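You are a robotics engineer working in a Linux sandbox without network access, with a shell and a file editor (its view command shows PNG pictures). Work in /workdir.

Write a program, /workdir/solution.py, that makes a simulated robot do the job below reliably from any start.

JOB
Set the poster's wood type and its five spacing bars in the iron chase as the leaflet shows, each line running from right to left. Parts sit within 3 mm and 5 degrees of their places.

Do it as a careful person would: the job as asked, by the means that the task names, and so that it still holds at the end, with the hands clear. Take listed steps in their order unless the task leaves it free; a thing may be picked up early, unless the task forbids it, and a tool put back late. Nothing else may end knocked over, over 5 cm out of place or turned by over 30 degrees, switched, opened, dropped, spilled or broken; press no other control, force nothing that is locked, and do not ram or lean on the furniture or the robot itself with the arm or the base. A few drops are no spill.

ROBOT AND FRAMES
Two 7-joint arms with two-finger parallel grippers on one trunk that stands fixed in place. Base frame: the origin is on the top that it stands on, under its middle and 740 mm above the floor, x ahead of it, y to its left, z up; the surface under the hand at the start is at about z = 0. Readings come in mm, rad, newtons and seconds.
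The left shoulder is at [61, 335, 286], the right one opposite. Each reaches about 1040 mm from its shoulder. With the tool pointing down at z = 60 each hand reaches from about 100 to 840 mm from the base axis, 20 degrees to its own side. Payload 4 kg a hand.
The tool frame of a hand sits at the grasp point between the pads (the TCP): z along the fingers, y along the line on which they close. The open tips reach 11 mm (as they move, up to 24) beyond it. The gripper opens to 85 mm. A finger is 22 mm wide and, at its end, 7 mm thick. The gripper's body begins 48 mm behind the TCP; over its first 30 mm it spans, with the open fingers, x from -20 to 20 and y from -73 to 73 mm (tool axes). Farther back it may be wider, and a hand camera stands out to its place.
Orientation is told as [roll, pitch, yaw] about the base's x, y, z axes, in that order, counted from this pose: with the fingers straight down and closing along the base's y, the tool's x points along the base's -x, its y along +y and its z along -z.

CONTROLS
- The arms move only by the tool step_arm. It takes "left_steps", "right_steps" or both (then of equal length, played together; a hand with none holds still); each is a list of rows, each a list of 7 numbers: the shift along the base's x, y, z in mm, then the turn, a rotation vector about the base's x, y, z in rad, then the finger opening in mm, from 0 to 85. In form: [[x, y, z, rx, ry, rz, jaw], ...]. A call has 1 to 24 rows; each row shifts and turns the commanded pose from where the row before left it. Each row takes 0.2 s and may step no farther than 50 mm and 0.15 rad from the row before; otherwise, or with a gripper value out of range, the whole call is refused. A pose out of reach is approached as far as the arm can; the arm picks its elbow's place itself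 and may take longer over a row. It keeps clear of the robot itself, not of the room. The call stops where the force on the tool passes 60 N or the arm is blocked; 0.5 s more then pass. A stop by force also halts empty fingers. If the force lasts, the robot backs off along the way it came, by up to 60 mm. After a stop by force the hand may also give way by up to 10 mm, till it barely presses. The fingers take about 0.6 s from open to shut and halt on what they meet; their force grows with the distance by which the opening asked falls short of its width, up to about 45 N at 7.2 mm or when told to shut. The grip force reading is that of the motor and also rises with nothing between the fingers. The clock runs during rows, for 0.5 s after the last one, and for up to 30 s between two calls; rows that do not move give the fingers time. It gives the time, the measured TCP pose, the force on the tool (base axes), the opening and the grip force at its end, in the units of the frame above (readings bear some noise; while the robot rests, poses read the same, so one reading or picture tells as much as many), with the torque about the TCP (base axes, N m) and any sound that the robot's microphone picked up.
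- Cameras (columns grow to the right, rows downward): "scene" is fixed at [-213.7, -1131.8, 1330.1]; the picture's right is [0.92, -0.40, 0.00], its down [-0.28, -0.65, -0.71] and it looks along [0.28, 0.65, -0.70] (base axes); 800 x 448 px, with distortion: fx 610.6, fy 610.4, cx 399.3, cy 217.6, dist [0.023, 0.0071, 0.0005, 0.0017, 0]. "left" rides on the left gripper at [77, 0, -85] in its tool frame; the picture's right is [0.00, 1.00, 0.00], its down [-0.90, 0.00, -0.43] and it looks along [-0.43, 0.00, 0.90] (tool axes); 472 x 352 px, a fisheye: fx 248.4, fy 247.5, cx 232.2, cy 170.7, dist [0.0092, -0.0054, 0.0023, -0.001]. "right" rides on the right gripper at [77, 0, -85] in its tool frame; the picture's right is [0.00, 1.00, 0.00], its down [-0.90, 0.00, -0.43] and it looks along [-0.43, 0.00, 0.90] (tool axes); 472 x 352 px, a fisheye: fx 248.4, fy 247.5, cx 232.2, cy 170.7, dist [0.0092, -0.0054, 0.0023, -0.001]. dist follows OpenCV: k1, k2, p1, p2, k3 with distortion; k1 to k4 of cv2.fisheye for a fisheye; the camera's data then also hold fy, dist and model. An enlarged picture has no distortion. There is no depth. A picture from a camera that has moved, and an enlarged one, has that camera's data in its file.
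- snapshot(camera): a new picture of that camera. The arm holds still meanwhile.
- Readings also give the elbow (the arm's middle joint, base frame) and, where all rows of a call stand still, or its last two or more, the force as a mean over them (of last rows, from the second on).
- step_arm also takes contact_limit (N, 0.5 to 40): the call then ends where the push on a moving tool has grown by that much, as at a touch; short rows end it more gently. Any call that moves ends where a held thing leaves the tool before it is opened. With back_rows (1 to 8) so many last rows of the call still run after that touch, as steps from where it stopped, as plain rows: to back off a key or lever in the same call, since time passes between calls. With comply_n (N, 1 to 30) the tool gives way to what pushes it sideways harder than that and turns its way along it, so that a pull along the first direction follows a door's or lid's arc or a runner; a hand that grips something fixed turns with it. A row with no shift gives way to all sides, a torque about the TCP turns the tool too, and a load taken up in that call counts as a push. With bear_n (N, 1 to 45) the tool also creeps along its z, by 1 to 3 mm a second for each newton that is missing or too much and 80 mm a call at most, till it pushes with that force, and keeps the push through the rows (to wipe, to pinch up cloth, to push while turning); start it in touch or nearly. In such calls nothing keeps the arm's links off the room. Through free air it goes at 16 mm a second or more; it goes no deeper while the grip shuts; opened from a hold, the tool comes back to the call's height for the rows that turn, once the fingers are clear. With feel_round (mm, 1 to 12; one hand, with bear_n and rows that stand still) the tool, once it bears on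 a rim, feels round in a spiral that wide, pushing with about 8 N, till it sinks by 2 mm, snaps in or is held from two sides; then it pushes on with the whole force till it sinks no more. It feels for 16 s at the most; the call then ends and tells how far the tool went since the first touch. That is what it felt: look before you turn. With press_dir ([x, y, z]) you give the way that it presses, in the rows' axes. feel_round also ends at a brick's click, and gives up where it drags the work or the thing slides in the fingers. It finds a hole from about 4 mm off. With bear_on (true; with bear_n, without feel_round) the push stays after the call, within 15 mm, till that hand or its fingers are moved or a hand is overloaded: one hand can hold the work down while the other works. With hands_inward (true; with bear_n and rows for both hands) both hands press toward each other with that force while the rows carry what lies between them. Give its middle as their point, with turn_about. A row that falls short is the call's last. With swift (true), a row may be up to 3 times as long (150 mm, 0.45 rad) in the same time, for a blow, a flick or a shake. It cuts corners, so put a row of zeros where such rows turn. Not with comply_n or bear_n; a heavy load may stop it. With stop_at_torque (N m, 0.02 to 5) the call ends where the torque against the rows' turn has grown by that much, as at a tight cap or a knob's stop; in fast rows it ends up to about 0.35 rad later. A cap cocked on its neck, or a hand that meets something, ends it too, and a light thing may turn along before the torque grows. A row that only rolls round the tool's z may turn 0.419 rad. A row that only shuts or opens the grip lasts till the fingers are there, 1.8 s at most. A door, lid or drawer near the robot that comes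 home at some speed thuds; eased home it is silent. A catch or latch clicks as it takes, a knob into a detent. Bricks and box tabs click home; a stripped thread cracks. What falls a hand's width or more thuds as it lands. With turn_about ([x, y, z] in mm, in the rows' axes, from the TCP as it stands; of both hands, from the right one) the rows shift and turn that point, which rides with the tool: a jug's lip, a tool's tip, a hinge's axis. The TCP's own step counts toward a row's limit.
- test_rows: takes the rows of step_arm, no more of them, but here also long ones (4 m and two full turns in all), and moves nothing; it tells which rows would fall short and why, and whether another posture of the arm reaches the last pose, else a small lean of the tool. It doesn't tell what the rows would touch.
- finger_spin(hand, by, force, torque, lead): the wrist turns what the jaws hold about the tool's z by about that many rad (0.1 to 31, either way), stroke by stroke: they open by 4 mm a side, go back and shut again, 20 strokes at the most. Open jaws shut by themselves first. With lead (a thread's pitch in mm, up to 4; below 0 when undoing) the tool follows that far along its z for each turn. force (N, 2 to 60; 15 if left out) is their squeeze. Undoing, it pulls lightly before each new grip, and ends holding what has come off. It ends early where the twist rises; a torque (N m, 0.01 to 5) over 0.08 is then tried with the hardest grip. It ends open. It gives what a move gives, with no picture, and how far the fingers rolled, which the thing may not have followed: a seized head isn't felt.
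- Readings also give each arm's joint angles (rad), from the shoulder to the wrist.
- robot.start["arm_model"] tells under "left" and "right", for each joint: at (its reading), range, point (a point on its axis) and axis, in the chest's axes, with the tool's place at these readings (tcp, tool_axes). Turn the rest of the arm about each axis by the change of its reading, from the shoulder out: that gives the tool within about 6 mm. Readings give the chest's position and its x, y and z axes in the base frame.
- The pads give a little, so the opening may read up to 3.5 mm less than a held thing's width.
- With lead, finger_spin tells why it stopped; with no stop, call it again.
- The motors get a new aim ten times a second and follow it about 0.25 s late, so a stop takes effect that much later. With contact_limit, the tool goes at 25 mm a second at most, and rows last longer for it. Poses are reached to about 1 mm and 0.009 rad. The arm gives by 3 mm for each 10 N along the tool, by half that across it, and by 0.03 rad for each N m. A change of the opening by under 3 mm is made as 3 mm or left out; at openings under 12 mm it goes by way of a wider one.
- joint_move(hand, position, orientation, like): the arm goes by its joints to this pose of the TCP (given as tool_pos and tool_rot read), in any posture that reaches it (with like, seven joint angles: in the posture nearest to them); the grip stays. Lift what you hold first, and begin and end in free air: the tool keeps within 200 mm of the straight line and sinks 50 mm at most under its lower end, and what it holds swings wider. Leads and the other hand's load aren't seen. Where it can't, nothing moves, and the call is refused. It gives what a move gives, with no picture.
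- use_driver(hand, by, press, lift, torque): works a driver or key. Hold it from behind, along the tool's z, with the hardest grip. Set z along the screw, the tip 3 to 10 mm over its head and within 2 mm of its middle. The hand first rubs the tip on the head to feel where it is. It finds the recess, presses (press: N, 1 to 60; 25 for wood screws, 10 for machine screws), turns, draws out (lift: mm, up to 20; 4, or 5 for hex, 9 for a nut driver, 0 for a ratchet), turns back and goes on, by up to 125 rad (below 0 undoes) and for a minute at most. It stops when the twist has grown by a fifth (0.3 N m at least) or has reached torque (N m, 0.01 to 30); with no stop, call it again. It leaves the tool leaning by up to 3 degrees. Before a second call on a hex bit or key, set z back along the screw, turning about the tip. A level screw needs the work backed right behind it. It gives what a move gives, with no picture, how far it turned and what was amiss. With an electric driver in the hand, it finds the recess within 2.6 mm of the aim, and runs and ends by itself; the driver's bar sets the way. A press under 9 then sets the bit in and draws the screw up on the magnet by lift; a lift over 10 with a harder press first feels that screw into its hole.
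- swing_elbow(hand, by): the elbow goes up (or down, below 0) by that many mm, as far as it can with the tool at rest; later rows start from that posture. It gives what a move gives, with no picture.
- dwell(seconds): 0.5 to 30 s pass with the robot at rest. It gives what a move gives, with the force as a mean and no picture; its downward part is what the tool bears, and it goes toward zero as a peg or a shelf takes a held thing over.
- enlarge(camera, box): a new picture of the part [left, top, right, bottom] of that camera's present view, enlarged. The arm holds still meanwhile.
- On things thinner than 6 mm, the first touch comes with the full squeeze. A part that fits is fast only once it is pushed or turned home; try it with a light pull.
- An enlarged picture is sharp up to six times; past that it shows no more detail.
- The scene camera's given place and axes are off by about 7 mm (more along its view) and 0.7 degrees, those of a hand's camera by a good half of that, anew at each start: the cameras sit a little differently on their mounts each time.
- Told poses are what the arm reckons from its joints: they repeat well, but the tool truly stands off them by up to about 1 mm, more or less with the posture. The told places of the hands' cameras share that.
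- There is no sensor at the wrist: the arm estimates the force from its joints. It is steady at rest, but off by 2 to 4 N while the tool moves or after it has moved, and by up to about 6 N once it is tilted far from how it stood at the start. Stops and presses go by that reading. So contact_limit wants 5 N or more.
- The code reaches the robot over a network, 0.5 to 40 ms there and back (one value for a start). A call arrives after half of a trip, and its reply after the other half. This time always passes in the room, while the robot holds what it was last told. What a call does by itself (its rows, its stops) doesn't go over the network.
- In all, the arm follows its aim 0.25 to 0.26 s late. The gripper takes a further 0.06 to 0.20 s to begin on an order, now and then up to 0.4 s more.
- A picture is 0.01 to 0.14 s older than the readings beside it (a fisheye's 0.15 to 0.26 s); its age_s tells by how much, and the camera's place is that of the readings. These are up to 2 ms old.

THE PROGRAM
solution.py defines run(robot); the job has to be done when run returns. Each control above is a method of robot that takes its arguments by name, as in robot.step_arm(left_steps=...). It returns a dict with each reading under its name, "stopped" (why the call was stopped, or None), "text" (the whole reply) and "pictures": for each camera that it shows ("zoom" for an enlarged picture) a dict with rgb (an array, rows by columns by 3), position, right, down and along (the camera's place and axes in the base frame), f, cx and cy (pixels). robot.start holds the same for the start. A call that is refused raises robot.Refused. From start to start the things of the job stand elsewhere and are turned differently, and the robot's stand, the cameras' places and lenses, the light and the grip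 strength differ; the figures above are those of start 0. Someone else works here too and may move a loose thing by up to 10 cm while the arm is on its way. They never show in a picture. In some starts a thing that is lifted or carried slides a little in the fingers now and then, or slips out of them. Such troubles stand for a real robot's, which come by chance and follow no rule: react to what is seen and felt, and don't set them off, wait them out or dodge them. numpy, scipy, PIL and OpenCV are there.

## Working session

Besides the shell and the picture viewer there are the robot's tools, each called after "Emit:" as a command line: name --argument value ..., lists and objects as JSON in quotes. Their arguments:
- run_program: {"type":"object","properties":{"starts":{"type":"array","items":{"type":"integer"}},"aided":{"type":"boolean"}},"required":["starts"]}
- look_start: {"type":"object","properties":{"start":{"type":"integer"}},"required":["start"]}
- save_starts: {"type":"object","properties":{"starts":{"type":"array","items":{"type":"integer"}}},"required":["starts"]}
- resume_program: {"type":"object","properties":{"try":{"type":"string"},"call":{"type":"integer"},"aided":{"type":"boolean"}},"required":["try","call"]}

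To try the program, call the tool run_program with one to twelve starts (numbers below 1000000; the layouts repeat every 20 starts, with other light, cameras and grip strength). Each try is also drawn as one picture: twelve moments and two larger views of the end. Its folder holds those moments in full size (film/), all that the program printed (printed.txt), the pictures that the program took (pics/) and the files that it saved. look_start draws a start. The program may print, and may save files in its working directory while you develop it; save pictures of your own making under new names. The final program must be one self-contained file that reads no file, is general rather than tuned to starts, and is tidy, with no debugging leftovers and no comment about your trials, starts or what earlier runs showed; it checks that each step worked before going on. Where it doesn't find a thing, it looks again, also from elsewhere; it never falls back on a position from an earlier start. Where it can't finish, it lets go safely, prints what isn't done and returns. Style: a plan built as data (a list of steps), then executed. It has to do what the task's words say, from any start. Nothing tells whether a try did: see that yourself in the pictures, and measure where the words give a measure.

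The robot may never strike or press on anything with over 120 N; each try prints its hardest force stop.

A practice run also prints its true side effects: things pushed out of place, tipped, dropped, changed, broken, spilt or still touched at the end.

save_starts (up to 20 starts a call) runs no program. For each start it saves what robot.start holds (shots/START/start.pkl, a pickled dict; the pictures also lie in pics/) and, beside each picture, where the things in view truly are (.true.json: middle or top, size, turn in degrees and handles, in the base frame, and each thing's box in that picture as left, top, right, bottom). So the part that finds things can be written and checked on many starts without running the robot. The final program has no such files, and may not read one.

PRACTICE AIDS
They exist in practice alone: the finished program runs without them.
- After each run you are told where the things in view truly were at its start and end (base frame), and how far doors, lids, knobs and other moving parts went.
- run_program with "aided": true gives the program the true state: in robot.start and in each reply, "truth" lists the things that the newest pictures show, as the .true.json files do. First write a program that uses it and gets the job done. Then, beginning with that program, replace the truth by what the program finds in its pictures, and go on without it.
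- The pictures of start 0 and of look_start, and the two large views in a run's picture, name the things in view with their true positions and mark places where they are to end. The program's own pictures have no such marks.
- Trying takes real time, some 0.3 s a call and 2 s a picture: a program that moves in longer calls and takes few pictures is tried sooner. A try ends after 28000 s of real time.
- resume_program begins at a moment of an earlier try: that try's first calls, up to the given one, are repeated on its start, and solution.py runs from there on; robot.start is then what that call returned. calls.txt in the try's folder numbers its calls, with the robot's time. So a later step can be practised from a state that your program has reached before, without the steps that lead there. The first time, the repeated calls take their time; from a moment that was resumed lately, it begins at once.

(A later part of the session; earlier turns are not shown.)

View /tmp/a.png

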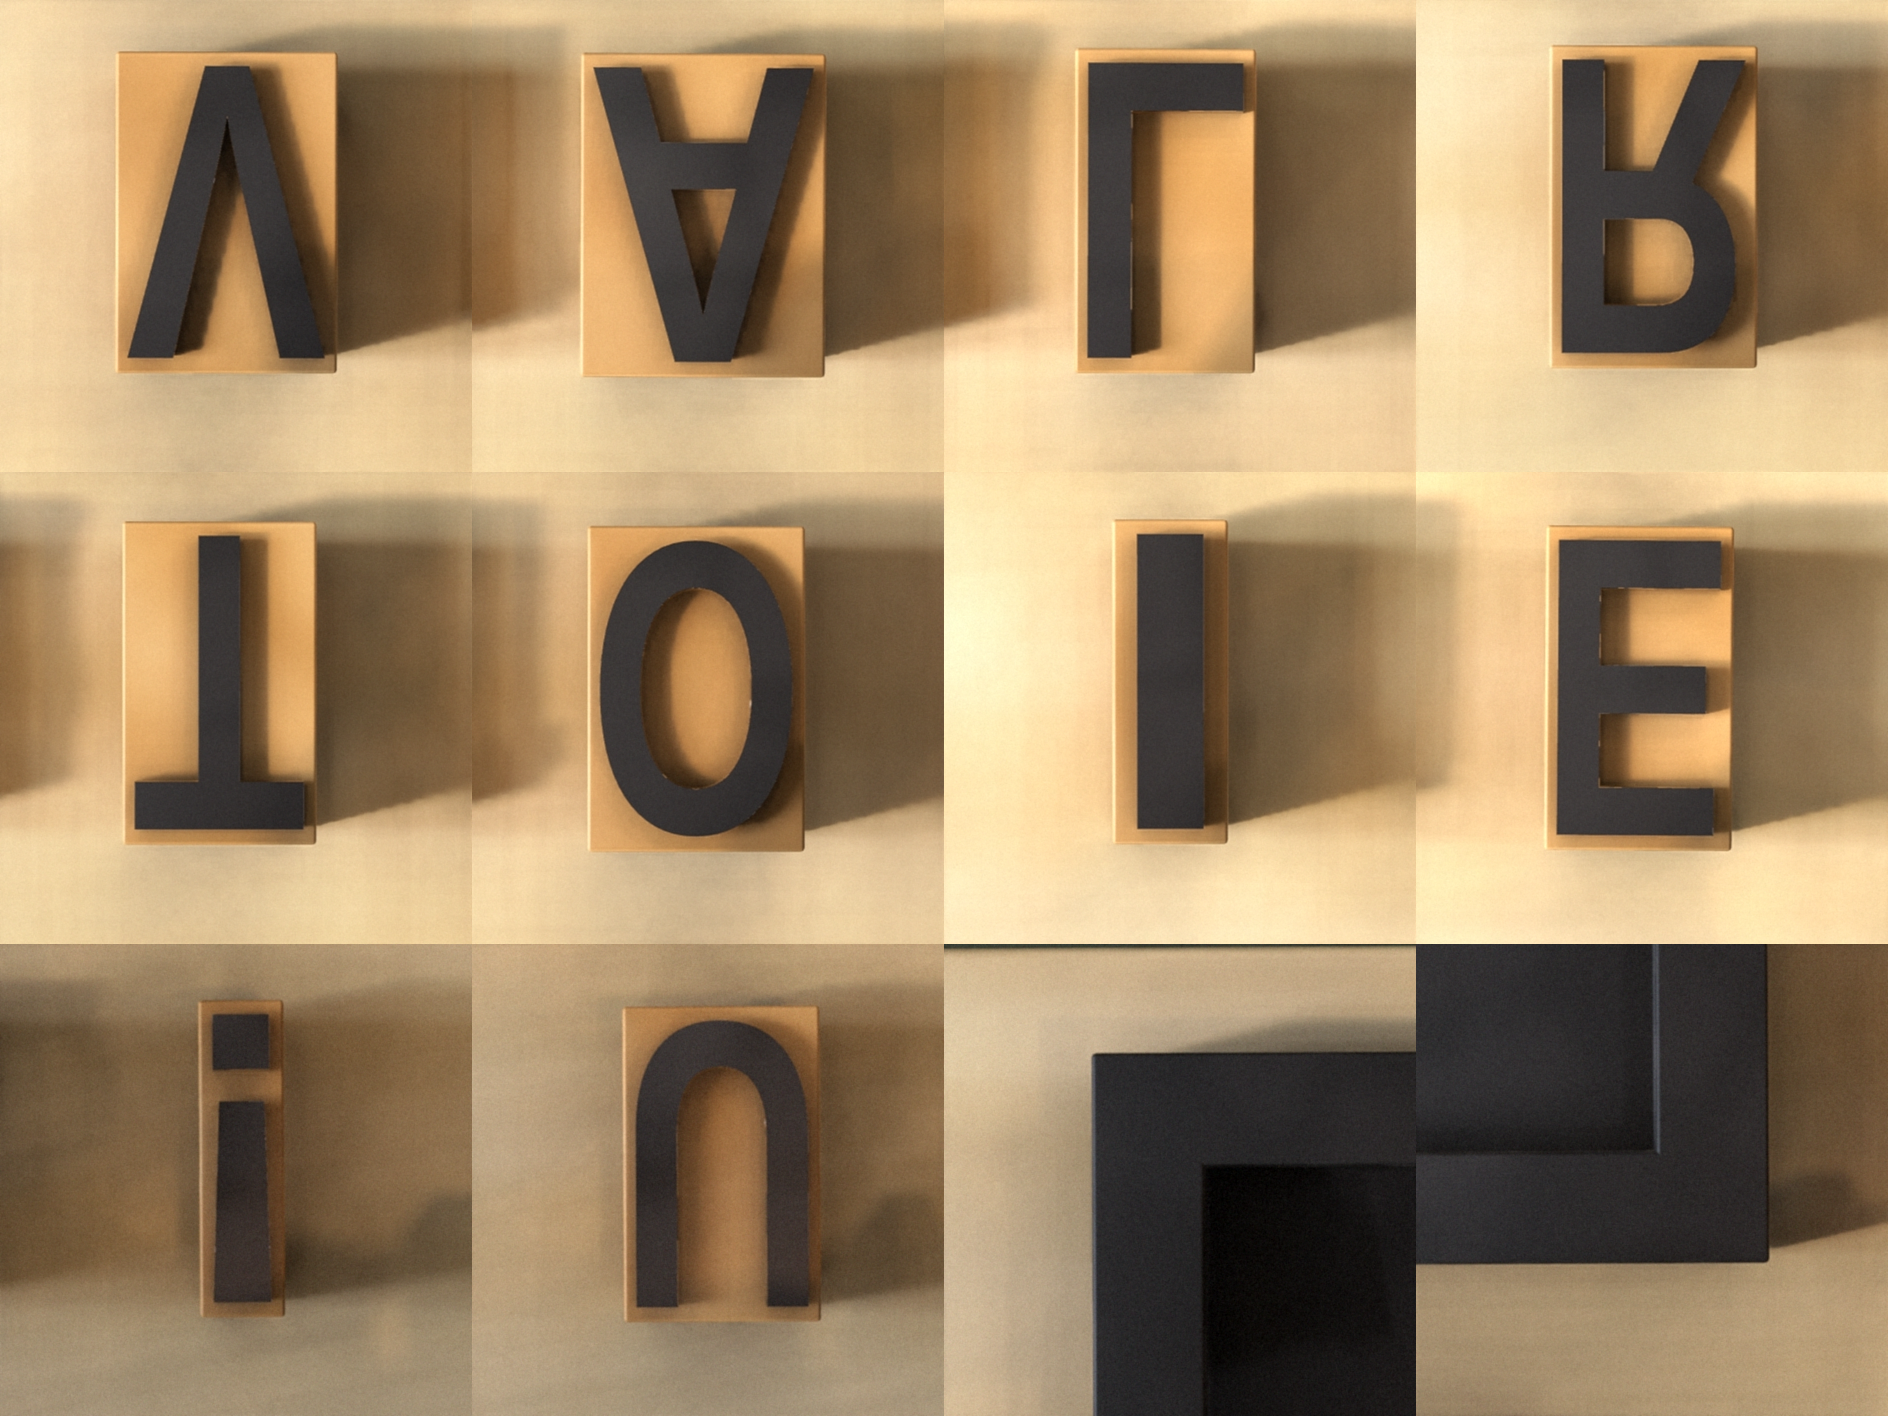

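View /tmp/b.png

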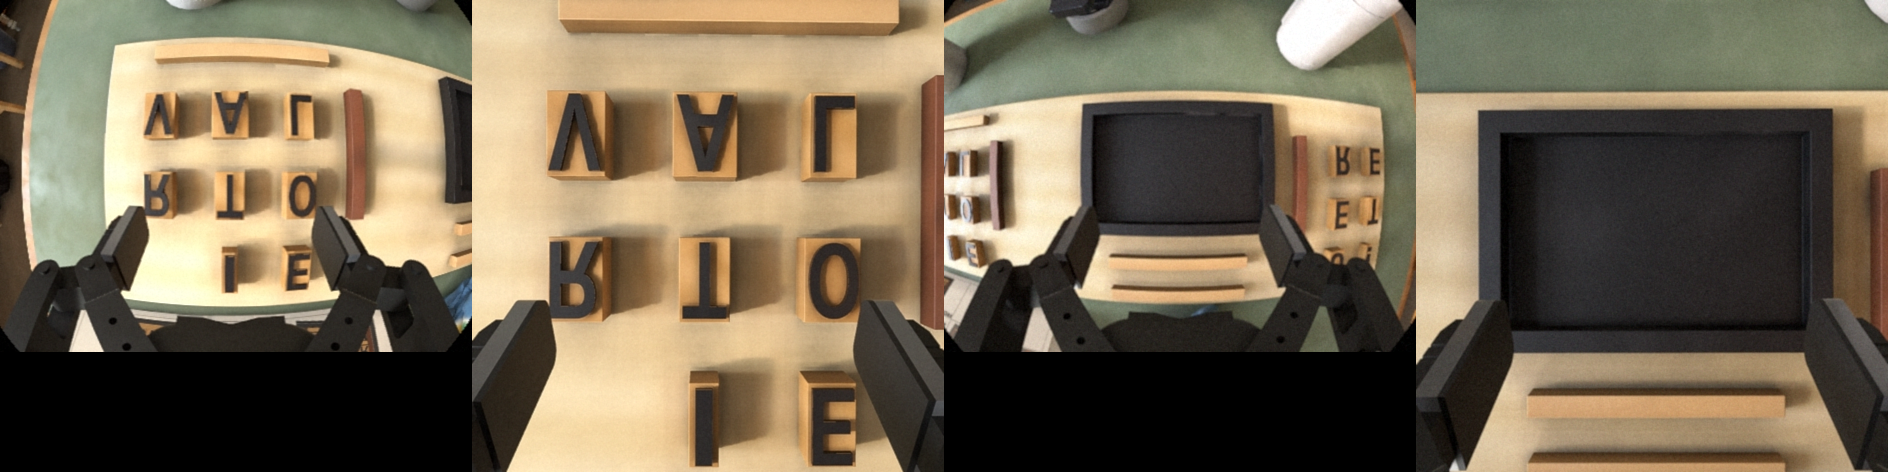

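View /workdir/runs/004_start2/film.png

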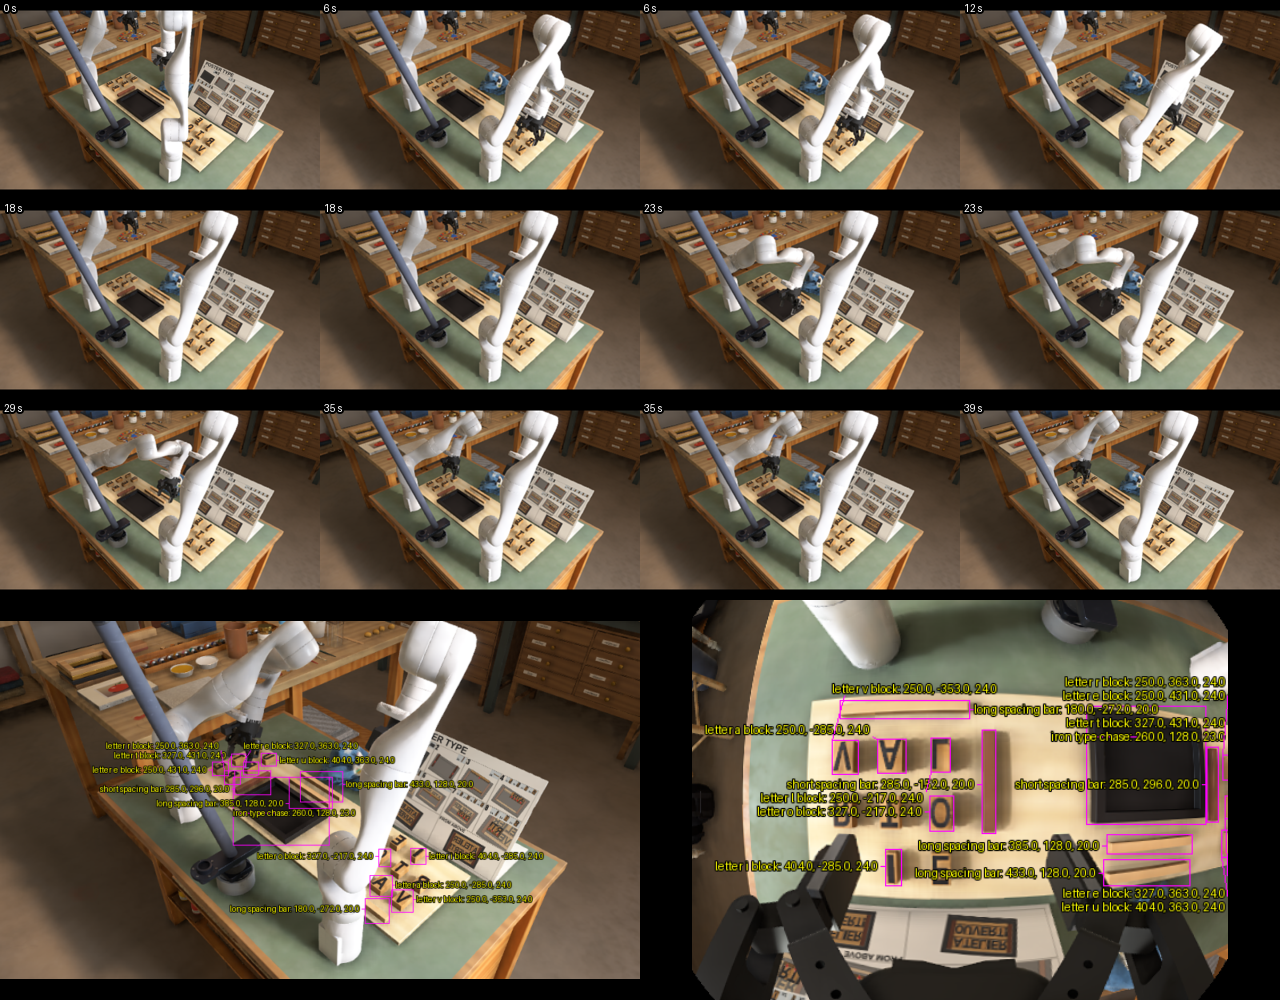

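```bash
cd /workdir; cat > solution.py <<'EOF'
import numpy as np, pickle
from scipy.spatial.transform import Rotation as Rot
def run(robot):
    st={'r':robot.start}
    log=[]; mv=[]
    def move(h,pos,rpy,jaw=85,**kw):
        r=st['r']
        p=np.array(r[h+'_tool_pos']); R0=Rot.from_euler('xyz',r[h+'_tool_rot'])
        R1=Rot.from_euler('xyz',rpy)
        d=np.array(pos)-p; w=(R1*R0.inv()).as_rotvec()
        n=int(max(2,np.ceil(np.linalg.norm(d)/40),np.ceil(np.linalg.norm(w)/0.14)))
        rows=[[*(d/n),*(w/n),jaw]]*n
        if not kw: rows+= [[0,0,0,0,0,0,jaw]]*2
        while rows:
            r=robot.step_arm(**{h+'_steps':rows[:24]},**kw); rows=rows[24:]
        st['r']=r
        mv.append(('move',h,list(np.round(pos,1)),rpy,jaw,r[h+'_tool_pos'],r[h+'_tool_rot'],r['stopped'],r[h+'_ft_force'],r[h+'_opening'],r['clock']))
    def raw(h,rows,**kw):
        r=robot.step_arm(**{h+'_steps':rows},**kw); st['r']=r
        mv.append(('raw',h,rows[0],len(rows),r[h+'_tool_pos'],r[h+'_tool_rot'],r['stopped'],r[h+'_ft_force'],r[h+'_opening'],r['clock']))
    def pic(h,box=None):
        r=robot.snapshot(camera=h) if box is None else robot.enlarge(camera=h,box=box)
        k=h if box is None else 'zoom'
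        log.append(dict(h=h,box=box,pic=r['pictures'][k],pos=st['r'][h+'_tool_pos'],rot=st['r'][h+'_tool_rot'],op=st['r'][h+'_opening']))
        return r['pictures'][k]
    move('right',[380,-345,130],[0,-0.5,0]); pic('right'); pic('right',[150,90,314,254])
    move('right',[380,-345,250],[0,0,0])
    move('right',[300,-100,250],[0,0,0])
    move('right',[260,128,150],[0,0,0]); pic('right')
    # small moves
    for i in range(6): raw('right',[[0.3,0,0,0,0,0,85]])
    for i in range(6): raw('right',[[0,-0.3,0,0,0,0,85]])
    for i in range(3): raw('right',[[0,0,0,0,0,0,85]])
    for i in range(4): raw('right',[[0,0,0,0,0,0.003,85]])
    for i in range(3):
        raw('right',[[0,30,0,0,0,0,85]]); raw('right',[[0,-30,0,0,0,0,85]])
    for j in (85,60,45,30,16,0):
        move('right',[260,128,150],[0,0,0],j); raw('right',[[0,0,0,0,0,0,j]]*3); pic('right',[116,140,348,330])
    # touch floor of chase and board at several openings
    for (x,y,j) in ((260,128,0),(260,128,16),(260,128,30),(260,128,45),(260,128,52),(260,128,65),(260,128,85),(260,-70,0),(260,-70,45),(260,11,0)):
        move('right',[x,y,75],[0,0,0],j); raw('right',[[0,0,0,0,0,0,j]]*3)
        raw('right',[[0,0,-2.2,0,0,0,j]]*24,contact_limit=6)
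        raw('right',[[0,0,0,0,0,0,j]]*3)
        move('right',[x,y,75],[0,0,0],j)
    pickle.dump(log,open('log.pkl','wb'))
    open('mv.txt','w').write('\n'.join(' '.join(str(np.round(np.array(a,float),3).tolist()) if isinstance(a,(list,np.ndarray)) else str(a) for a in m) for m in mv))
EOF
```

```text
(no output)
```

Emit:
run_program --starts '[2]'

```text
start 2: the program ran to its end; ended at 138 s after 100 calls; force stops 0; side effects: none; picture: runs/005_start2/film.png
truly, at the start (base frame, mm): iron type chase middle [260.0, 128.0, 23.0], turned -90.0 degrees; short spacing bar middle [285.0, 296.0, 20.0], turned -90.0 degrees; short spacing bar middle [285.0, -152.0, 20.0], turned -90.0 degrees; long spacing bar middle [385.0, 128.0, 20.0], turned -90.0 degrees; long spacing bar middle [433.0, 128.0, 20.0], turned -90.0 degrees; long spacing bar middle [180.0, -272.0, 20.0], turned -90.0 degrees; letter a block middle [250.0, -285.0, 24.0], turned -90.0 degrees; letter t block middle [327.0, 431.0, 24.0], turned -90.0 degrees; letter e block middle [327.0, 363.0, 24.0], turned -90.0 degrees; letter l block middle [250.0, -217.0, 24.0], turned -90.0 degrees; letter i block middle [404.0, -285.0, 24.0], turned -90.0 degrees; letter e block middle [250.0, 431.0, 24.0], turned -90.0 degrees; letter r block middle [250.0, 363.0, 24.0], turned -90.0 degrees; letter o block middle [327.0, -217.0, 24.0], turned -90.0 degrees; letter u block middle [404.0, 363.0, 24.0], turned -90.0 degrees; letter v block middle [250.0, -353.0, 24.0], turned -90.0 degrees
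truly, at the end (base frame, mm): iron type chase middle [260.0, 128.0, 23.0], turned -90.0 degrees; short spacing bar middle [285.0, 296.0, 20.0], turned -90.0 degrees; short spacing bar middle [285.0, -152.0, 20.0], turned -90.0 degrees; long spacing bar middle [385.0, 128.0, 20.0], turned -90.0 degrees; long spacing bar middle [433.0, 128.0, 20.0], turned -90.0 degrees; long spacing bar middle [180.0, -272.0, 20.0], turned -90.0 degrees; letter a block middle [250.0, -285.0, 24.0], turned -90.0 degrees; letter t block middle [327.0, 431.0, 24.0], turned -90.0 degrees; letter e block middle [327.0, 363.0, 24.0], turned -90.0 degrees; letter l block middle [250.0, -217.0, 24.0], turned -90.0 degrees; letter i block middle [404.0, -285.0, 24.0], turned -90.0 degrees; letter e block middle [250.0, 431.0, 24.0], turned -90.0 degrees; letter r block middle [250.0, 363.0, 24.0], turned -90.0 degrees; letter o block middle [327.0, -217.0, 24.0], turned -90.0 degrees; letter u block middle [404.0, 363.0, 24.0], turned -90.0 degrees; letter v block middle [250.0, -353.0, 24.0], turned -90.0 degrees
```

```bash
cd /workdir; cat runs/005_start2/mv.txt | sed 's/\.0,/,/g; s/\.0\]/]/g; s/right//' | awk '{print}' | cut -c1-170 | awk 'NR<=29 || (NR>41 && ((NR-42)%5==2 || (NR-42)%5==3))'; python3 -c "
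import pickle
from PIL import Image
L=pickle.load(open('runs/005_start2/log.pkl','rb'))
im=Image.new('RGB',(472*3,472*3))
for i,l in enumerate(L):
    im.paste(Image.fromarray(l['pic']['rgb']),((i%3)*472,(i//3)*472))
im.save('/tmp/a.png')"
```

```text
move  [380, -345, 130] [0, -0.5, 0] 85 [381.3, -308.1, 143.3] [0.001, -0.44, 0.003] None [-0.3, 1.5, 0.3] 85.2 5.5
move  [380, -345, 250] [0, 0, 0] 85 [380.6, -345.4, 250.4] [-0.002, -0.005, -0.002] None [0, 0.9, 0.5] 85.2 7.6
move  [300, -100, 250] [0, 0, 0] 85 [299.7, -99.2, 249.9] [-0.002, 0, -0.004] None [-0.1, -0.8, -0.4] 85.2 9.9
move  [260, 128, 150] [0, 0, 0] 85 [259.7, 128, 148.9] [0, 0.002, 0.003] None [-0.2, 0.5, 0.6] 85.2 12.3
raw  [0.3, 0, 0, 0, 0, 0, 85] 1 [260, 127.7, 149.2] [0.002, 0.002, 0.003] None [-0.2, 0.6, 0.7] 85.2 13.0
raw  [0.3, 0, 0, 0, 0, 0, 85] 1 [260, 127.7, 149.2] [0.002, 0.002, 0.003] None [-0.2, 0.6, 0.6] 85.2 13.8
raw  [0.3, 0, 0, 0, 0, 0, 85] 1 [261.5, 127.7, 148.9] [0.002, 0.002, 0.003] None [-0.5, 0.9, 0.6] 85.2 14.5
raw  [0.3, 0, 0, 0, 0, 0, 85] 1 [261.3, 127.7, 148.9] [0.002, 0.002, 0.003] None [-0.6, 1, 0.6] 85.2 15.2
raw  [0.3, 0, 0, 0, 0, 0, 85] 1 [261.4, 127.7, 149] [0.002, 0.002, 0.003] None [-0.5, 0.9, 0.6] 85.2 15.9
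raw  [0.3, 0, 0, 0, 0, 0, 85] 1 [261.3, 127.7, 148.9] [0.002, 0.002, 0.003] None [-0.6, 1, 0.6] 85.2 16.6
raw  [0, -0.3, 0, 0, 0, 0, 85] 1 [261.3, 127.7, 148.9] [0.002, 0.002, 0.003] None [-0.6, 0.9, 0.6] 85.2 17.4
raw  [0, -0.3, 0, 0, 0, 0, 85] 1 [261.9, 127.1, 149.1] [0.002, 0.002, 0.003] None [-0.6, 1.2, 0.6] 85.2 18.1
raw  [0, -0.3, 0, 0, 0, 0, 85] 1 [261.9, 127.1, 149.2] [0.002, 0.002, 0.003] None [-0.6, 1.2, 0.7] 85.2 18.8
raw  [0, -0.3, 0, 0, 0, 0, 85] 1 [261.9, 127.1, 149.1] [0.002, 0.002, 0.003] None [-0.6, 1.2, 0.7] 85.2 19.5
raw  [0, -0.3, 0, 0, 0, 0, 85] 1 [261.9, 127.1, 149.1] [0.002, 0.002, 0.003] None [-0.6, 1.2, 0.6] 85.2 20.3
raw  [0, -0.3, 0, 0, 0, 0, 85] 1 [262, 125.7, 149.1] [0.002, 0.002, 0.003] None [-0.4, 1.5, 0.8] 85.2 21.0
raw  [0, 0, 0, 0, 0, 0, 85] 1 [262, 125.7, 149] [0.002, 0.002, 0.003] None [-0.5, 1.4, 0.8] 85.2 21.7
raw  [0, 0, 0, 0, 0, 0, 85] 1 [261.9, 125.7, 149] [0.002, 0.002, 0.003] None [-0.4, 1.4, 0.8] 85.2 22.4
raw  [0, 0, 0, 0, 0, 0, 85] 1 [262, 125.7, 149] [0.002, 0.002, 0.003] None [-0.4, 1.4, 0.9] 85.2 23.2
raw  [0, 0, 0, 0, 0, 0.003, 85] 1 [262, 125.7, 149] [0.002, 0.002, 0.003] None [-0.4, 1.4, 0.8] 85.2 23.9
raw  [0, 0, 0, 0, 0, 0.003, 85] 1 [262, 125.7, 149] [0.002, 0.001, 0.012] None [-0.5, 1.4, 0.8] 85.2 24.6
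raw  [0, 0, 0, 0, 0, 0.003, 85] 1 [261.9, 125.7, 148.9] [0.002, 0.001, 0.012] None [-0.5, 1.4, 0.9] 85.2 25.3
raw  [0, 0, 0, 0, 0, 0.003, 85] 1 [261.9, 125.7, 149] [0.002, 0.001, 0.012] None [-0.4, 1.4, 0.9] 85.2 26.1
raw  [0, 30, 0, 0, 0, 0, 85] 1 [261.6, 156.2, 149] [-0.002, 0.003, 0.012] None [-0.3, -0.9, -0.3] 85.2 26.8
raw  [0, -30, 0, 0, 0, 0, 85] 1 [262.1, 125.4, 149.6] [0.003, 0, 0.012] None [-1.4, 0.6, 0.2] 85.2 27.5
raw  [0, 30, 0, 0, 0, 0, 85] 1 [261.7, 156.5, 149.3] [0, 0.004, 0.01] None [-0.1, -0.9, -0.4] 85.2 28.2
raw  [0, -30, 0, 0, 0, 0, 85] 1 [262.2, 126.1, 149.5] [0.003, 0, 0.012] None [1.1, 0.5, 0.6] 85.2 28.9
raw  [0, 30, 0, 0, 0, 0, 85] 1 [262.3, 156.4, 149.4] [0, 0.003, 0.01] None [-0.8, -0.8, -0.6] 85.2 29.7
raw  [0, -30, 0, 0, 0, 0, 85] 1 [260.9, 126.3, 149.8] [0.003, 0.002, 0.013] None [0, 0.7, -1.2] 85.2 30.4
raw  [0, 0, -2.2, 0, 0, 0, 0] 24 [260, 128.2, 40.9] [0.005, 0, -0.003] stopped in row 18 (right hand): the force on the tool changed by as much as was asked; the commande
raw  [0, 0, 0, 0, 0, 0, 0] 3 [260.2, 128.2, 40.9] [0.007, 0, -0.004] None [-0.6, -0.1, 0.9] 0.0 53.1
raw  [0, 0, -2.2, 0, 0, 0, 16] 24 [260.9, 127.9, 41.2] [0, 0.005, -0.002] stopped in row 18 (right hand): the force on the tool changed by as much as was asked; the comma
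raw  [0, 0, 0, 0, 0, 0, 16] 3 [261, 127.8, 41.2] [0, 0.005, -0.002] None [-0.6, 0.5, 2.3] 16.0 62.1
raw  [0, 0, -2.2, 0, 0, 0, 30] 24 [260.5, 129, 40.6] [0, -0.004, -0.002] stopped in row 18 (right hand): the force on the tool changed by as much as was asked; the comman
raw  [0, 0, 0, 0, 0, 0, 30] 3 [259.4, 128.1, 40.7] [0, -0.004, -0.002] None [-0.7, 0.4, 0] 29.9 71.0
raw  [0, 0, -2.2, 0, 0, 0, 45] 24 [259.8, 129, 38.8] [-0.003, 0.002, -0.002] stopped in row 19 (right hand): the force on the tool changed by as much as was asked; the co
raw  [0, 0, 0, 0, 0, 0, 45] 3 [259.9, 129, 38.8] [-0.003, 0.002, -0.002] None [-0.7, 1.5, 1.2] 44.9 80.3
raw  [0, 0, -2.2, 0, 0, 0, 52] 24 [259.8, 128.9, 37.5] [0, -0.002, 0.009] stopped in row 19 (right hand): the force on the tool changed by as much as was asked; the comma
raw  [0, 0, 0, 0, 0, 0, 52] 3 [259.9, 128.6, 37.6] [0.002, -0.004, 0.007] None [-0.1, 0.8, 0.3] 52.0 89.6
raw  [0, 0, -2.2, 0, 0, 0, 65] 24 [260.2, 128.2, 34.7] [0, -0.002, -0.002] stopped in row 21 (right hand): the force on the tool changed by as much as was asked; the comm
raw  [0, 0, 0, 0, 0, 0, 65] 3 [259.5, 127.8, 34.6] [0, -0.002, -0.002] None [0.4, 0.8, 1.3] 64.8 99.2
raw  [0, 0, -2.2, 0, 0, 0, 85] 24 [260, 128.6, 28.2] [0.004, 0.002, 0.005] stopped in row 24 (right hand): the force on the tool changed by as much as was asked; the comm
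raw  [0, 0, 0, 0, 0, 0, 85] 3 [260.2, 128.5, 28.2] [0.005, 0.002, 0.003] None [-0.5, 0.3, 1.3] 84.8 109.4
raw  [0, 0, -2.2, 0, 0, 0, 0] 24 [259.8, -69.8, 36] [0, -0.002, -0.002] stopped in row 20 (right hand): the force on the tool changed by as much as was asked; the command
raw  [0, 0, 0, 0, 0, 0, 0] 3 [260, -69.8, 36] [0, -0.004, -0.002] None [0, 0, 0.8] 0.0 119.4
raw  [0, 0, -2.2, 0, 0, 0, 45] 24 [260.5, -69.9, 33.8] [-0.003, -0.001, -0.002] stopped in row 20 (right hand): the force on the tool changed by as much as was asked; the
raw  [0, 0, 0, 0, 0, 0, 45] 3 [260.5, -69.8, 33.9] [-0.003, -0.001, -0.002] None [-0.6, 1.2, 1.8] 45.2 128.8
raw  [0, 0, -2.2, 0, 0, 0, 0] 24 [260.2, 11, 56.9] [-0.004, 0, -0.009] stopped in row 10 (right hand): the force on the tool changed by as much as was asked; the commande
raw  [0, 0, 0, 0, 0, 0, 0] 3 [260.3, 11.2, 56.9] [-0.002, -0.002, -0.009] None [-1.6, 0.3, 0.9] 0.0 136.5
```

View /tmp/a.png

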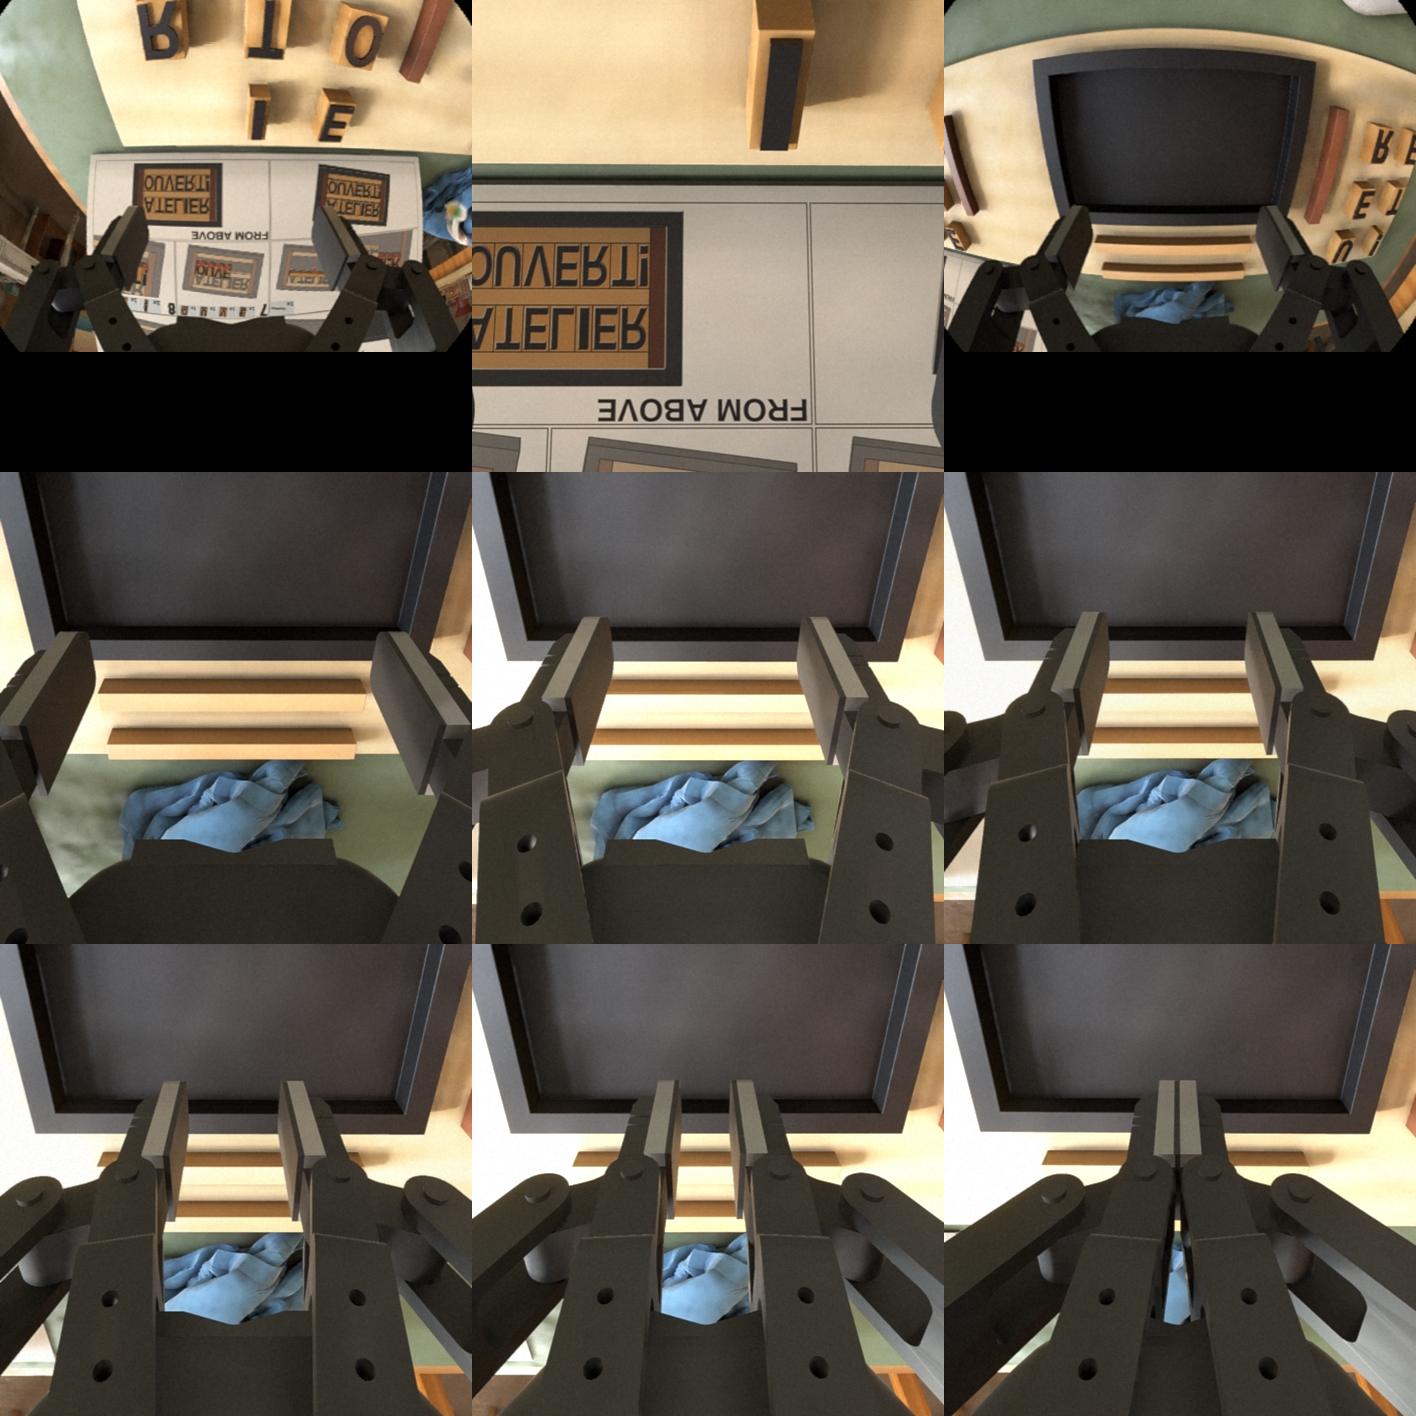

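```bash
cd /workdir; grep -m1 "stopped in row" runs/005_start2/mv.txt
cat > solution.py <<'EOF'
import numpy as np, pickle
from scipy.spatial.transform import Rotation as Rot
def run(robot):
    st={'r':robot.start}
    log=[]; mv=[]
    cmd={h:[np.array(robot.start[h+'_tool_pos']),Rot.from_euler('xyz',robot.start[h+'_tool_rot'])] for h in ('left','right')}
    def raw(h,rows,tag='',**kw):
        r=robot.step_arm(**{h+'_steps':[[float(v) for v in q] for q in rows]},**kw); st['r']=r
        for q in rows:
            cmd[h][0]=cmd[h][0]+q[:3]; cmd[h][1]=Rot.from_rotvec(q[3:6])*cmd[h][1]
        e=np.array(r[h+'_tool_pos'])-cmd[h][0]; er=(Rot.from_euler('xyz',r[h+'_tool_rot'])*cmd[h][1].inv()).as_rotvec()
        mv.append(f"{tag} {np.round(rows[0][:6],3).tolist()}x{len(rows)} e={np.round(e,1).tolist()} er={np.round(er*1000).astype(int).tolist()} q={np.round(r[h+'_joint angles'],2).tolist()} t={r['clock']} {r['stopped']}")
        if tag=='mv' and np.linalg.norm(e)>2: mv.append(r['text'])
    def move(h,pos,rpy,jaw=85,**kw):
        p,R0=cmd[h]
        R1=Rot.from_euler('xyz',rpy)
        d=np.array(pos)-p; w=(R1*R0.inv()).as_rotvec()
        n=int(max(2,np.ceil(np.linalg.norm(d)/40),np.ceil(np.linalg.norm(w)/0.14)))
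        rows=[[*(d/n),*(w/n),jaw]]*n
        while rows:
            raw(h,rows[:24],'mv',**kw); rows=rows[24:]
    def pic(h,box=None):
        r=robot.snapshot(camera=h) if box is None else robot.enlarge(camera=h,box=box)
        k=h if box is None else 'zoom'
        log.append(dict(h=h,box=box,pic=r['pictures'][k],pos=st['r'][h+'_tool_pos'],rot=st['r'][h+'_tool_rot'],op=st['r'][h+'_opening']))
        return r['pictures'][k]
    h='right'
    move(h,[400,-345,230],[0,0,0])
    move(h,[450,-345,150],[0,-0.3,0]); pic(h)
    for b in ([180,120,290,230],[180,170,290,280]): pic(h,b)
    move(h,[380,-345,230],[0,0,0])
    move(h,[260,128,150],[0,0,-np.pi/2])
    Z=[0,0,0,0,0,0,85]
    raw(h,[Z]*3)
    for s in (2,2,-2,-2,1.2,1.2,-1.2,-1.2,4,-4): raw(h,[[s,0,0,0,0,0,85]])
    for s in (-2,-2,-2,-2,-2,-2): raw(h,[[0,0,s,0,0,0,85]])
    for i in range(3):
        raw(h,[[0,0,-2,0,0,0,85]]*10); raw(h,[[0,0,20,0,0,0,85]]+[Z]*2)
    for i in range(3):
        raw(h,[[0,0,-5,0,0,0,85]]*4,'cl',contact_limit=8); raw(h,[[0,0,20,0,0,0,85]]+[Z]*2)
    for i in range(3):
        raw(h,[[0,0,-1.5,0,0,0,85]]*12,'cl',contact_limit=8); raw(h,[[0,0,18,0,0,0,85]]+[Z]*2)
    for i in range(3):
        raw(h,[[0,0,0,0,0,0.02,85],[0,0,0,0,0,-0.02,85]])
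    pickle.dump(log,open('log.pkl','wb'))
    open('mv.txt','w').write('\n'.join(mv))
EOF
```

```text
raw right [0.0, 0.0, -2.2, 0.0, 0.0, 0.0, 0.0] 24 [260.0, 128.2, 40.9] [0.005, 0.0, -0.003] stopped in row 18 (right hand): the force on the tool changed by as much as was asked; the commanded pose now lies on the row's line, as far along as the tool got [-0.6, -0.1, 1.3] 0.0 52.0
```

Emit:
run_program --starts '[2]'

```text
start 2: the program ran to its end; ended at 55 s after 45 calls; force stops 0; side effects: none; picture: runs/006_start2/film.png
truly, at the start (base frame, mm): iron type chase middle [260.0, 128.0, 23.0], turned -90.0 degrees; short spacing bar middle [285.0, 296.0, 20.0], turned -90.0 degrees; short spacing bar middle [285.0, -152.0, 20.0], turned -90.0 degrees; long spacing bar middle [385.0, 128.0, 20.0], turned -90.0 degrees; long spacing bar middle [433.0, 128.0, 20.0], turned -90.0 degrees; long spacing bar middle [180.0, -272.0, 20.0], turned -90.0 degrees; letter a block middle [250.0, -285.0, 24.0], turned -90.0 degrees; letter t block middle [327.0, 431.0, 24.0], turned -90.0 degrees; letter e block middle [327.0, 363.0, 24.0], turned -90.0 degrees; letter l block middle [250.0, -217.0, 24.0], turned -90.0 degrees; letter i block middle [404.0, -285.0, 24.0], turned -90.0 degrees; letter e block middle [250.0, 431.0, 24.0], turned -90.0 degrees; letter r block middle [250.0, 363.0, 24.0], turned -90.0 degrees; letter o block middle [327.0, -217.0, 24.0], turned -90.0 degrees; letter u block middle [404.0, 363.0, 24.0], turned -90.0 degrees; letter v block middle [250.0, -353.0, 24.0], turned -90.0 degrees
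truly, at the end (base frame, mm): iron type chase middle [260.0, 128.0, 23.0], turned -90.0 degrees; short spacing bar middle [285.0, 296.0, 20.0], turned -90.0 degrees; short spacing bar middle [285.0, -152.0, 20.0], turned -90.0 degrees; long spacing bar middle [385.0, 128.0, 20.0], turned -90.0 degrees; long spacing bar middle [433.0, 128.0, 20.0], turned -90.0 degrees; long spacing bar middle [180.0, -272.0, 20.0], turned -90.0 degrees; letter a block middle [250.0, -285.0, 24.0], turned -90.0 degrees; letter t block middle [327.0, 431.0, 24.0], turned -90.0 degrees; letter e block middle [327.0, 363.0, 24.0], turned -90.0 degrees; letter i block middle [404.0, -285.0, 24.0], turned -90.0 degrees; letter e block middle [250.0, 431.0, 24.0], turned -90.0 degrees; letter r block middle [250.0, 363.0, 24.0], turned -90.0 degrees; letter o block middle [327.0, -217.0, 24.0], turned -90.0 degrees; letter u block middle [404.0, 363.0, 24.0], turned -90.0 degrees; letter v block middle [250.0, -353.0, 24.0], turned -90.0 degrees; letter e block middle [404.0, -217.0, 24.0], turned -90.0 degrees
```

```bash
cd /workdir; cat runs/006_start2/mv.txt | sed 's/\.0,/,/g; s/\.0\]/]/g; s/None//' | cut -c1-190;  python3 -c "
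import pickle
from PIL import Image
L=pickle.load(open('runs/006_start2/log.pkl','rb'))
im=Image.new('RGB',(472*3,472))
for i,l in enumerate(L):
    im.paste(Image.fromarray(l['pic']['rgb']),((i%3)*472,(i//3)*472))
im.save('/tmp/a.png')"
```

```text
mv [2.38, -36.01, -2.36, 0, 0, 0]x10 e=[0.3, 0.5, -0.6] er=[2, -2, 0] q=[-0.49, 0.21, -0.52, 1.93, 0.12, 1.03, 3.06] t=3.1 
mv [16.667, -0, -26.667, -0, -0.1, 0]x3 e=[0.1, -0, -1.2] er=[2, 8, -3] q=[-0.57, 0.33, -0.64, 2.2, 0.5, 0.42, 2.7] t=4.3 
mv [-23.333, -0, 26.667, -0, 0.1, -0]x3 e=[0.2, 0.5, 0.3] er=[0, -9, -2] q=[-0.78, 0.2, -0.85, 1.98, 0.18, 1.03, 3] t=5.6 
mv [-9.231, 36.385, -6.154, 0, 0, -0.121]x13 e=[0.4, 1.1, -1.4] er=[-5, -2, -2] q=[1.3, 0.61, 0.22, 1.55, -0.15, 1, 0.53] t=9.0 
 [0, 0, 0, 0, 0, 0]x3 e=[0.6, 0.7, -1] er=[-3, -2, 0] q=[1.3, 0.61, 0.22, 1.56, -0.15, 1, 0.54] t=10.1 
 [2, 0, 0, 0, 0, 0]x1 e=[0.3, 0.9, -0.9] er=[-3, -2, 0] q=[1.29, 0.61, 0.22, 1.55, -0.15, 1, 0.54] t=10.8 
 [2, 0, 0, 0, 0, 0]x1 e=[1.1, 0.4, -1.1] er=[-3, -2, 0] q=[1.29, 0.61, 0.22, 1.55, -0.15, 1, 0.55] t=11.5 
 [-2, 0, 0, 0, 0, 0]x1 e=[0.7, 0.4, -1.4] er=[-3, -2, 0] q=[1.29, 0.61, 0.22, 1.56, -0.15, 1, 0.54] t=12.3 
 [-2, 0, 0, 0, 0, 0]x1 e=[0.9, 0.6, -1.3] er=[-3, -2, 0] q=[1.3, 0.61, 0.22, 1.56, -0.14, 1, 0.54] t=13.0 
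 [1.2, 0, 0, 0, 0, 0]x1 e=[-0.1, 0.7, -1.1] er=[-3, -2, 0] q=[1.3, 0.61, 0.22, 1.56, -0.14, 1, 0.54] t=13.7 
 [1.2, 0, 0, 0, 0, 0]x1 e=[0.8, 0.8, -1] er=[-3, -2, 0] q=[1.29, 0.61, 0.22, 1.55, -0.14, 1, 0.54] t=14.4 
 [-1.2, 0, 0, 0, 0, 0]x1 e=[0.2, 0.8, -1.3] er=[-3, -2, 0] q=[1.29, 0.61, 0.22, 1.56, -0.14, 1, 0.54] t=15.2 
 [-1.2, 0, 0, 0, 0, 0]x1 e=[0.9, -0.1, -1.3] er=[-3, -2, 0] q=[1.3, 0.61, 0.22, 1.56, -0.14, 1, 0.54] t=15.9 
 [4, 0, 0, 0, 0, 0]x1 e=[0.3, 0.8, -0.7] er=[-3, -2, 0] q=[1.29, 0.61, 0.22, 1.55, -0.14, 1, 0.54] t=16.6 
 [-4, 0, 0, 0, 0, 0]x1 e=[0.9, 0.7, -1.4] er=[-3, -2, 0] q=[1.3, 0.61, 0.22, 1.56, -0.14, 1, 0.54] t=17.3 
 [0, 0, -2, 0, 0, 0]x1 e=[0.9, 0.9, -0.3] er=[-3, -2, 0] q=[1.29, 0.61, 0.22, 1.56, -0.14, 0.99, 0.54] t=18.1 
 [0, 0, -2, 0, 0, 0]x1 e=[1, 0.8, -1.1] er=[-5, -2, 0] q=[1.29, 0.61, 0.22, 1.56, -0.14, 0.99, 0.54] t=18.8 
 [0, 0, -2, 0, 0, 0]x1 e=[1, 0.5, -1.3] er=[-5, -2, 0] q=[1.29, 0.62, 0.22, 1.56, -0.14, 0.98, 0.54] t=19.5 
 [0, 0, -2, 0, 0, 0]x1 e=[1.1, 0.9, -1.5] er=[-3, -2, 0] q=[1.29, 0.62, 0.22, 1.57, -0.14, 0.98, 0.54] t=20.2 
 [0, 0, -2, 0, 0, 0]x1 e=[1, 0.5, -0.6] er=[-3, -2, 0] q=[1.29, 0.62, 0.22, 1.57, -0.15, 0.97, 0.54] t=20.9 
 [0, 0, -2, 0, 0, 0]x1 e=[0.3, 0.1, -1] er=[-3, -2, 0] q=[1.29, 0.62, 0.21, 1.57, -0.15, 0.96, 0.54] t=21.7 
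 [0, 0, -2, 0, 0, 0]x10 e=[0.3, 0.4, -0.7] er=[-3, -2, 0] q=[1.29, 0.65, 0.2, 1.6, -0.15, 0.92, 0.54] t=24.2 
 [0, 0, 20, 0, 0, 0]x3 e=[0.3, 0.4, -0.9] er=[-3, -2, 0] q=[1.29, 0.62, 0.21, 1.57, -0.14, 0.96, 0.53] t=25.3 
 [0, 0, -2, 0, 0, 0]x10 e=[0.4, 0.4, -1.1] er=[-5, -2, 0] q=[1.28, 0.65, 0.2, 1.59, -0.15, 0.92, 0.54] t=27.8 
 [0, 0, 20, 0, 0, 0]x3 e=[0.4, 0.3, -1.1] er=[-3, -2, 0] q=[1.3, 0.62, 0.22, 1.57, -0.15, 0.96, 0.54] t=29.0 
 [0, 0, -2, 0, 0, 0]x10 e=[0.6, 0.3, -1.4] er=[-5, -2, 0] q=[1.29, 0.65, 0.21, 1.59, -0.16, 0.92, 0.55] t=31.5 
 [0, 0, 20, 0, 0, 0]x3 e=[0.7, 0.3, -1.4] er=[-3, -2, 0] q=[1.29, 0.62, 0.21, 1.57, -0.15, 0.96, 0.54] t=32.6 
cl [0, 0, -5, 0, 0, 0]x4 e=[0.6, -0.1, -1.4] er=[-5, -2, 0] q=[1.28, 0.65, 0.2, 1.6, -0.15, 0.92, 0.54] t=33.9 
 [0, 0, 20, 0, 0, 0]x3 e=[0.9, 0.4, -1.4] er=[-3, -2, 0] q=[1.29, 0.62, 0.21, 1.57, -0.14, 0.96, 0.53] t=35.1 
cl [0, 0, -5, 0, 0, 0]x4 e=[0.7, 0.1, -1.4] er=[-5, -2, 0] q=[1.28, 0.65, 0.2, 1.6, -0.15, 0.91, 0.54] t=36.4 
 [0, 0, 20, 0, 0, 0]x3 e=[0.3, 0.5, -1.1] er=[-3, -2, 0] q=[1.29, 0.62, 0.22, 1.57, -0.15, 0.96, 0.54] t=37.5 
cl [0, 0, -5, 0, 0, 0]x4 e=[0.7, -0.3, -1.8] er=[-5, -2, 0] q=[1.29, 0.65, 0.21, 1.6, -0.15, 0.91, 0.55] t=38.8 
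 [0, 0, 20, 0, 0, 0]x3 e=[1.2, 0.8, -0.8] er=[-3, -2, 0] q=[1.29, 0.62, 0.21, 1.57, -0.14, 0.97, 0.54] t=40.0 
cl [0, 0, -1.5, 0, 0, 0]x12 e=[0.7, 0.4, -0.7] er=[-3, -2, 0] q=[1.28, 0.65, 0.2, 1.59, -0.15, 0.92, 0.54] t=42.9 
 [0, 0, 18, 0, 0, 0]x3 e=[0.8, 0.7, -1.2] er=[-3, -2, 0] q=[1.28, 0.62, 0.2, 1.57, -0.14, 0.96, 0.53] t=44.0 
cl [0, 0, -1.5, 0, 0, 0]x12 e=[0.4, 0, -1.5] er=[-5, -2, 0] q=[1.29, 0.65, 0.21, 1.59, -0.16, 0.92, 0.55] t=46.9 
 [0, 0, 18, 0, 0, 0]x3 e=[0.8, 0.2, -0.8] er=[-3, -2, 0] q=[1.29, 0.62, 0.21, 1.57, -0.15, 0.96, 0.54] t=48.0 
cl [0, 0, -1.5, 0, 0, 0]x12 e=[0.6, 0.4, -0.8] er=[-5, -2, 0] q=[1.29, 0.65, 0.2, 1.59, -0.15, 0.92, 0.54] t=51.0 
 [0, 0, 18, 0, 0, 0]x3 e=[0.5, 0.7, -0.5] er=[-3, -2, 0] q=[1.29, 0.62, 0.21, 1.57, -0.14, 0.96, 0.53] t=52.1 
 [0, 0, 0, 0, 0, 0.02]x2 e=[0.3, 0.7, -0.6] er=[-3, -2, 0] q=[1.29, 0.62, 0.21, 1.57, -0.14, 0.96, 0.53] t=53.0 
 [0, 0, 0, 0, 0, 0.02]x2 e=[0.3, 0.7, -0.8] er=[-3, -2, 0] q=[1.29, 0.62, 0.2, 1.57, -0.14, 0.96, 0.53] t=54.0 
 [0, 0, 0, 0, 0, 0.02]x2 e=[0.6, 0.3, -1] er=[-4, -2, 2] q=[1.28, 0.62, 0.2, 1.57, -0.14, 0.96, 0.53] t=54.9 
```

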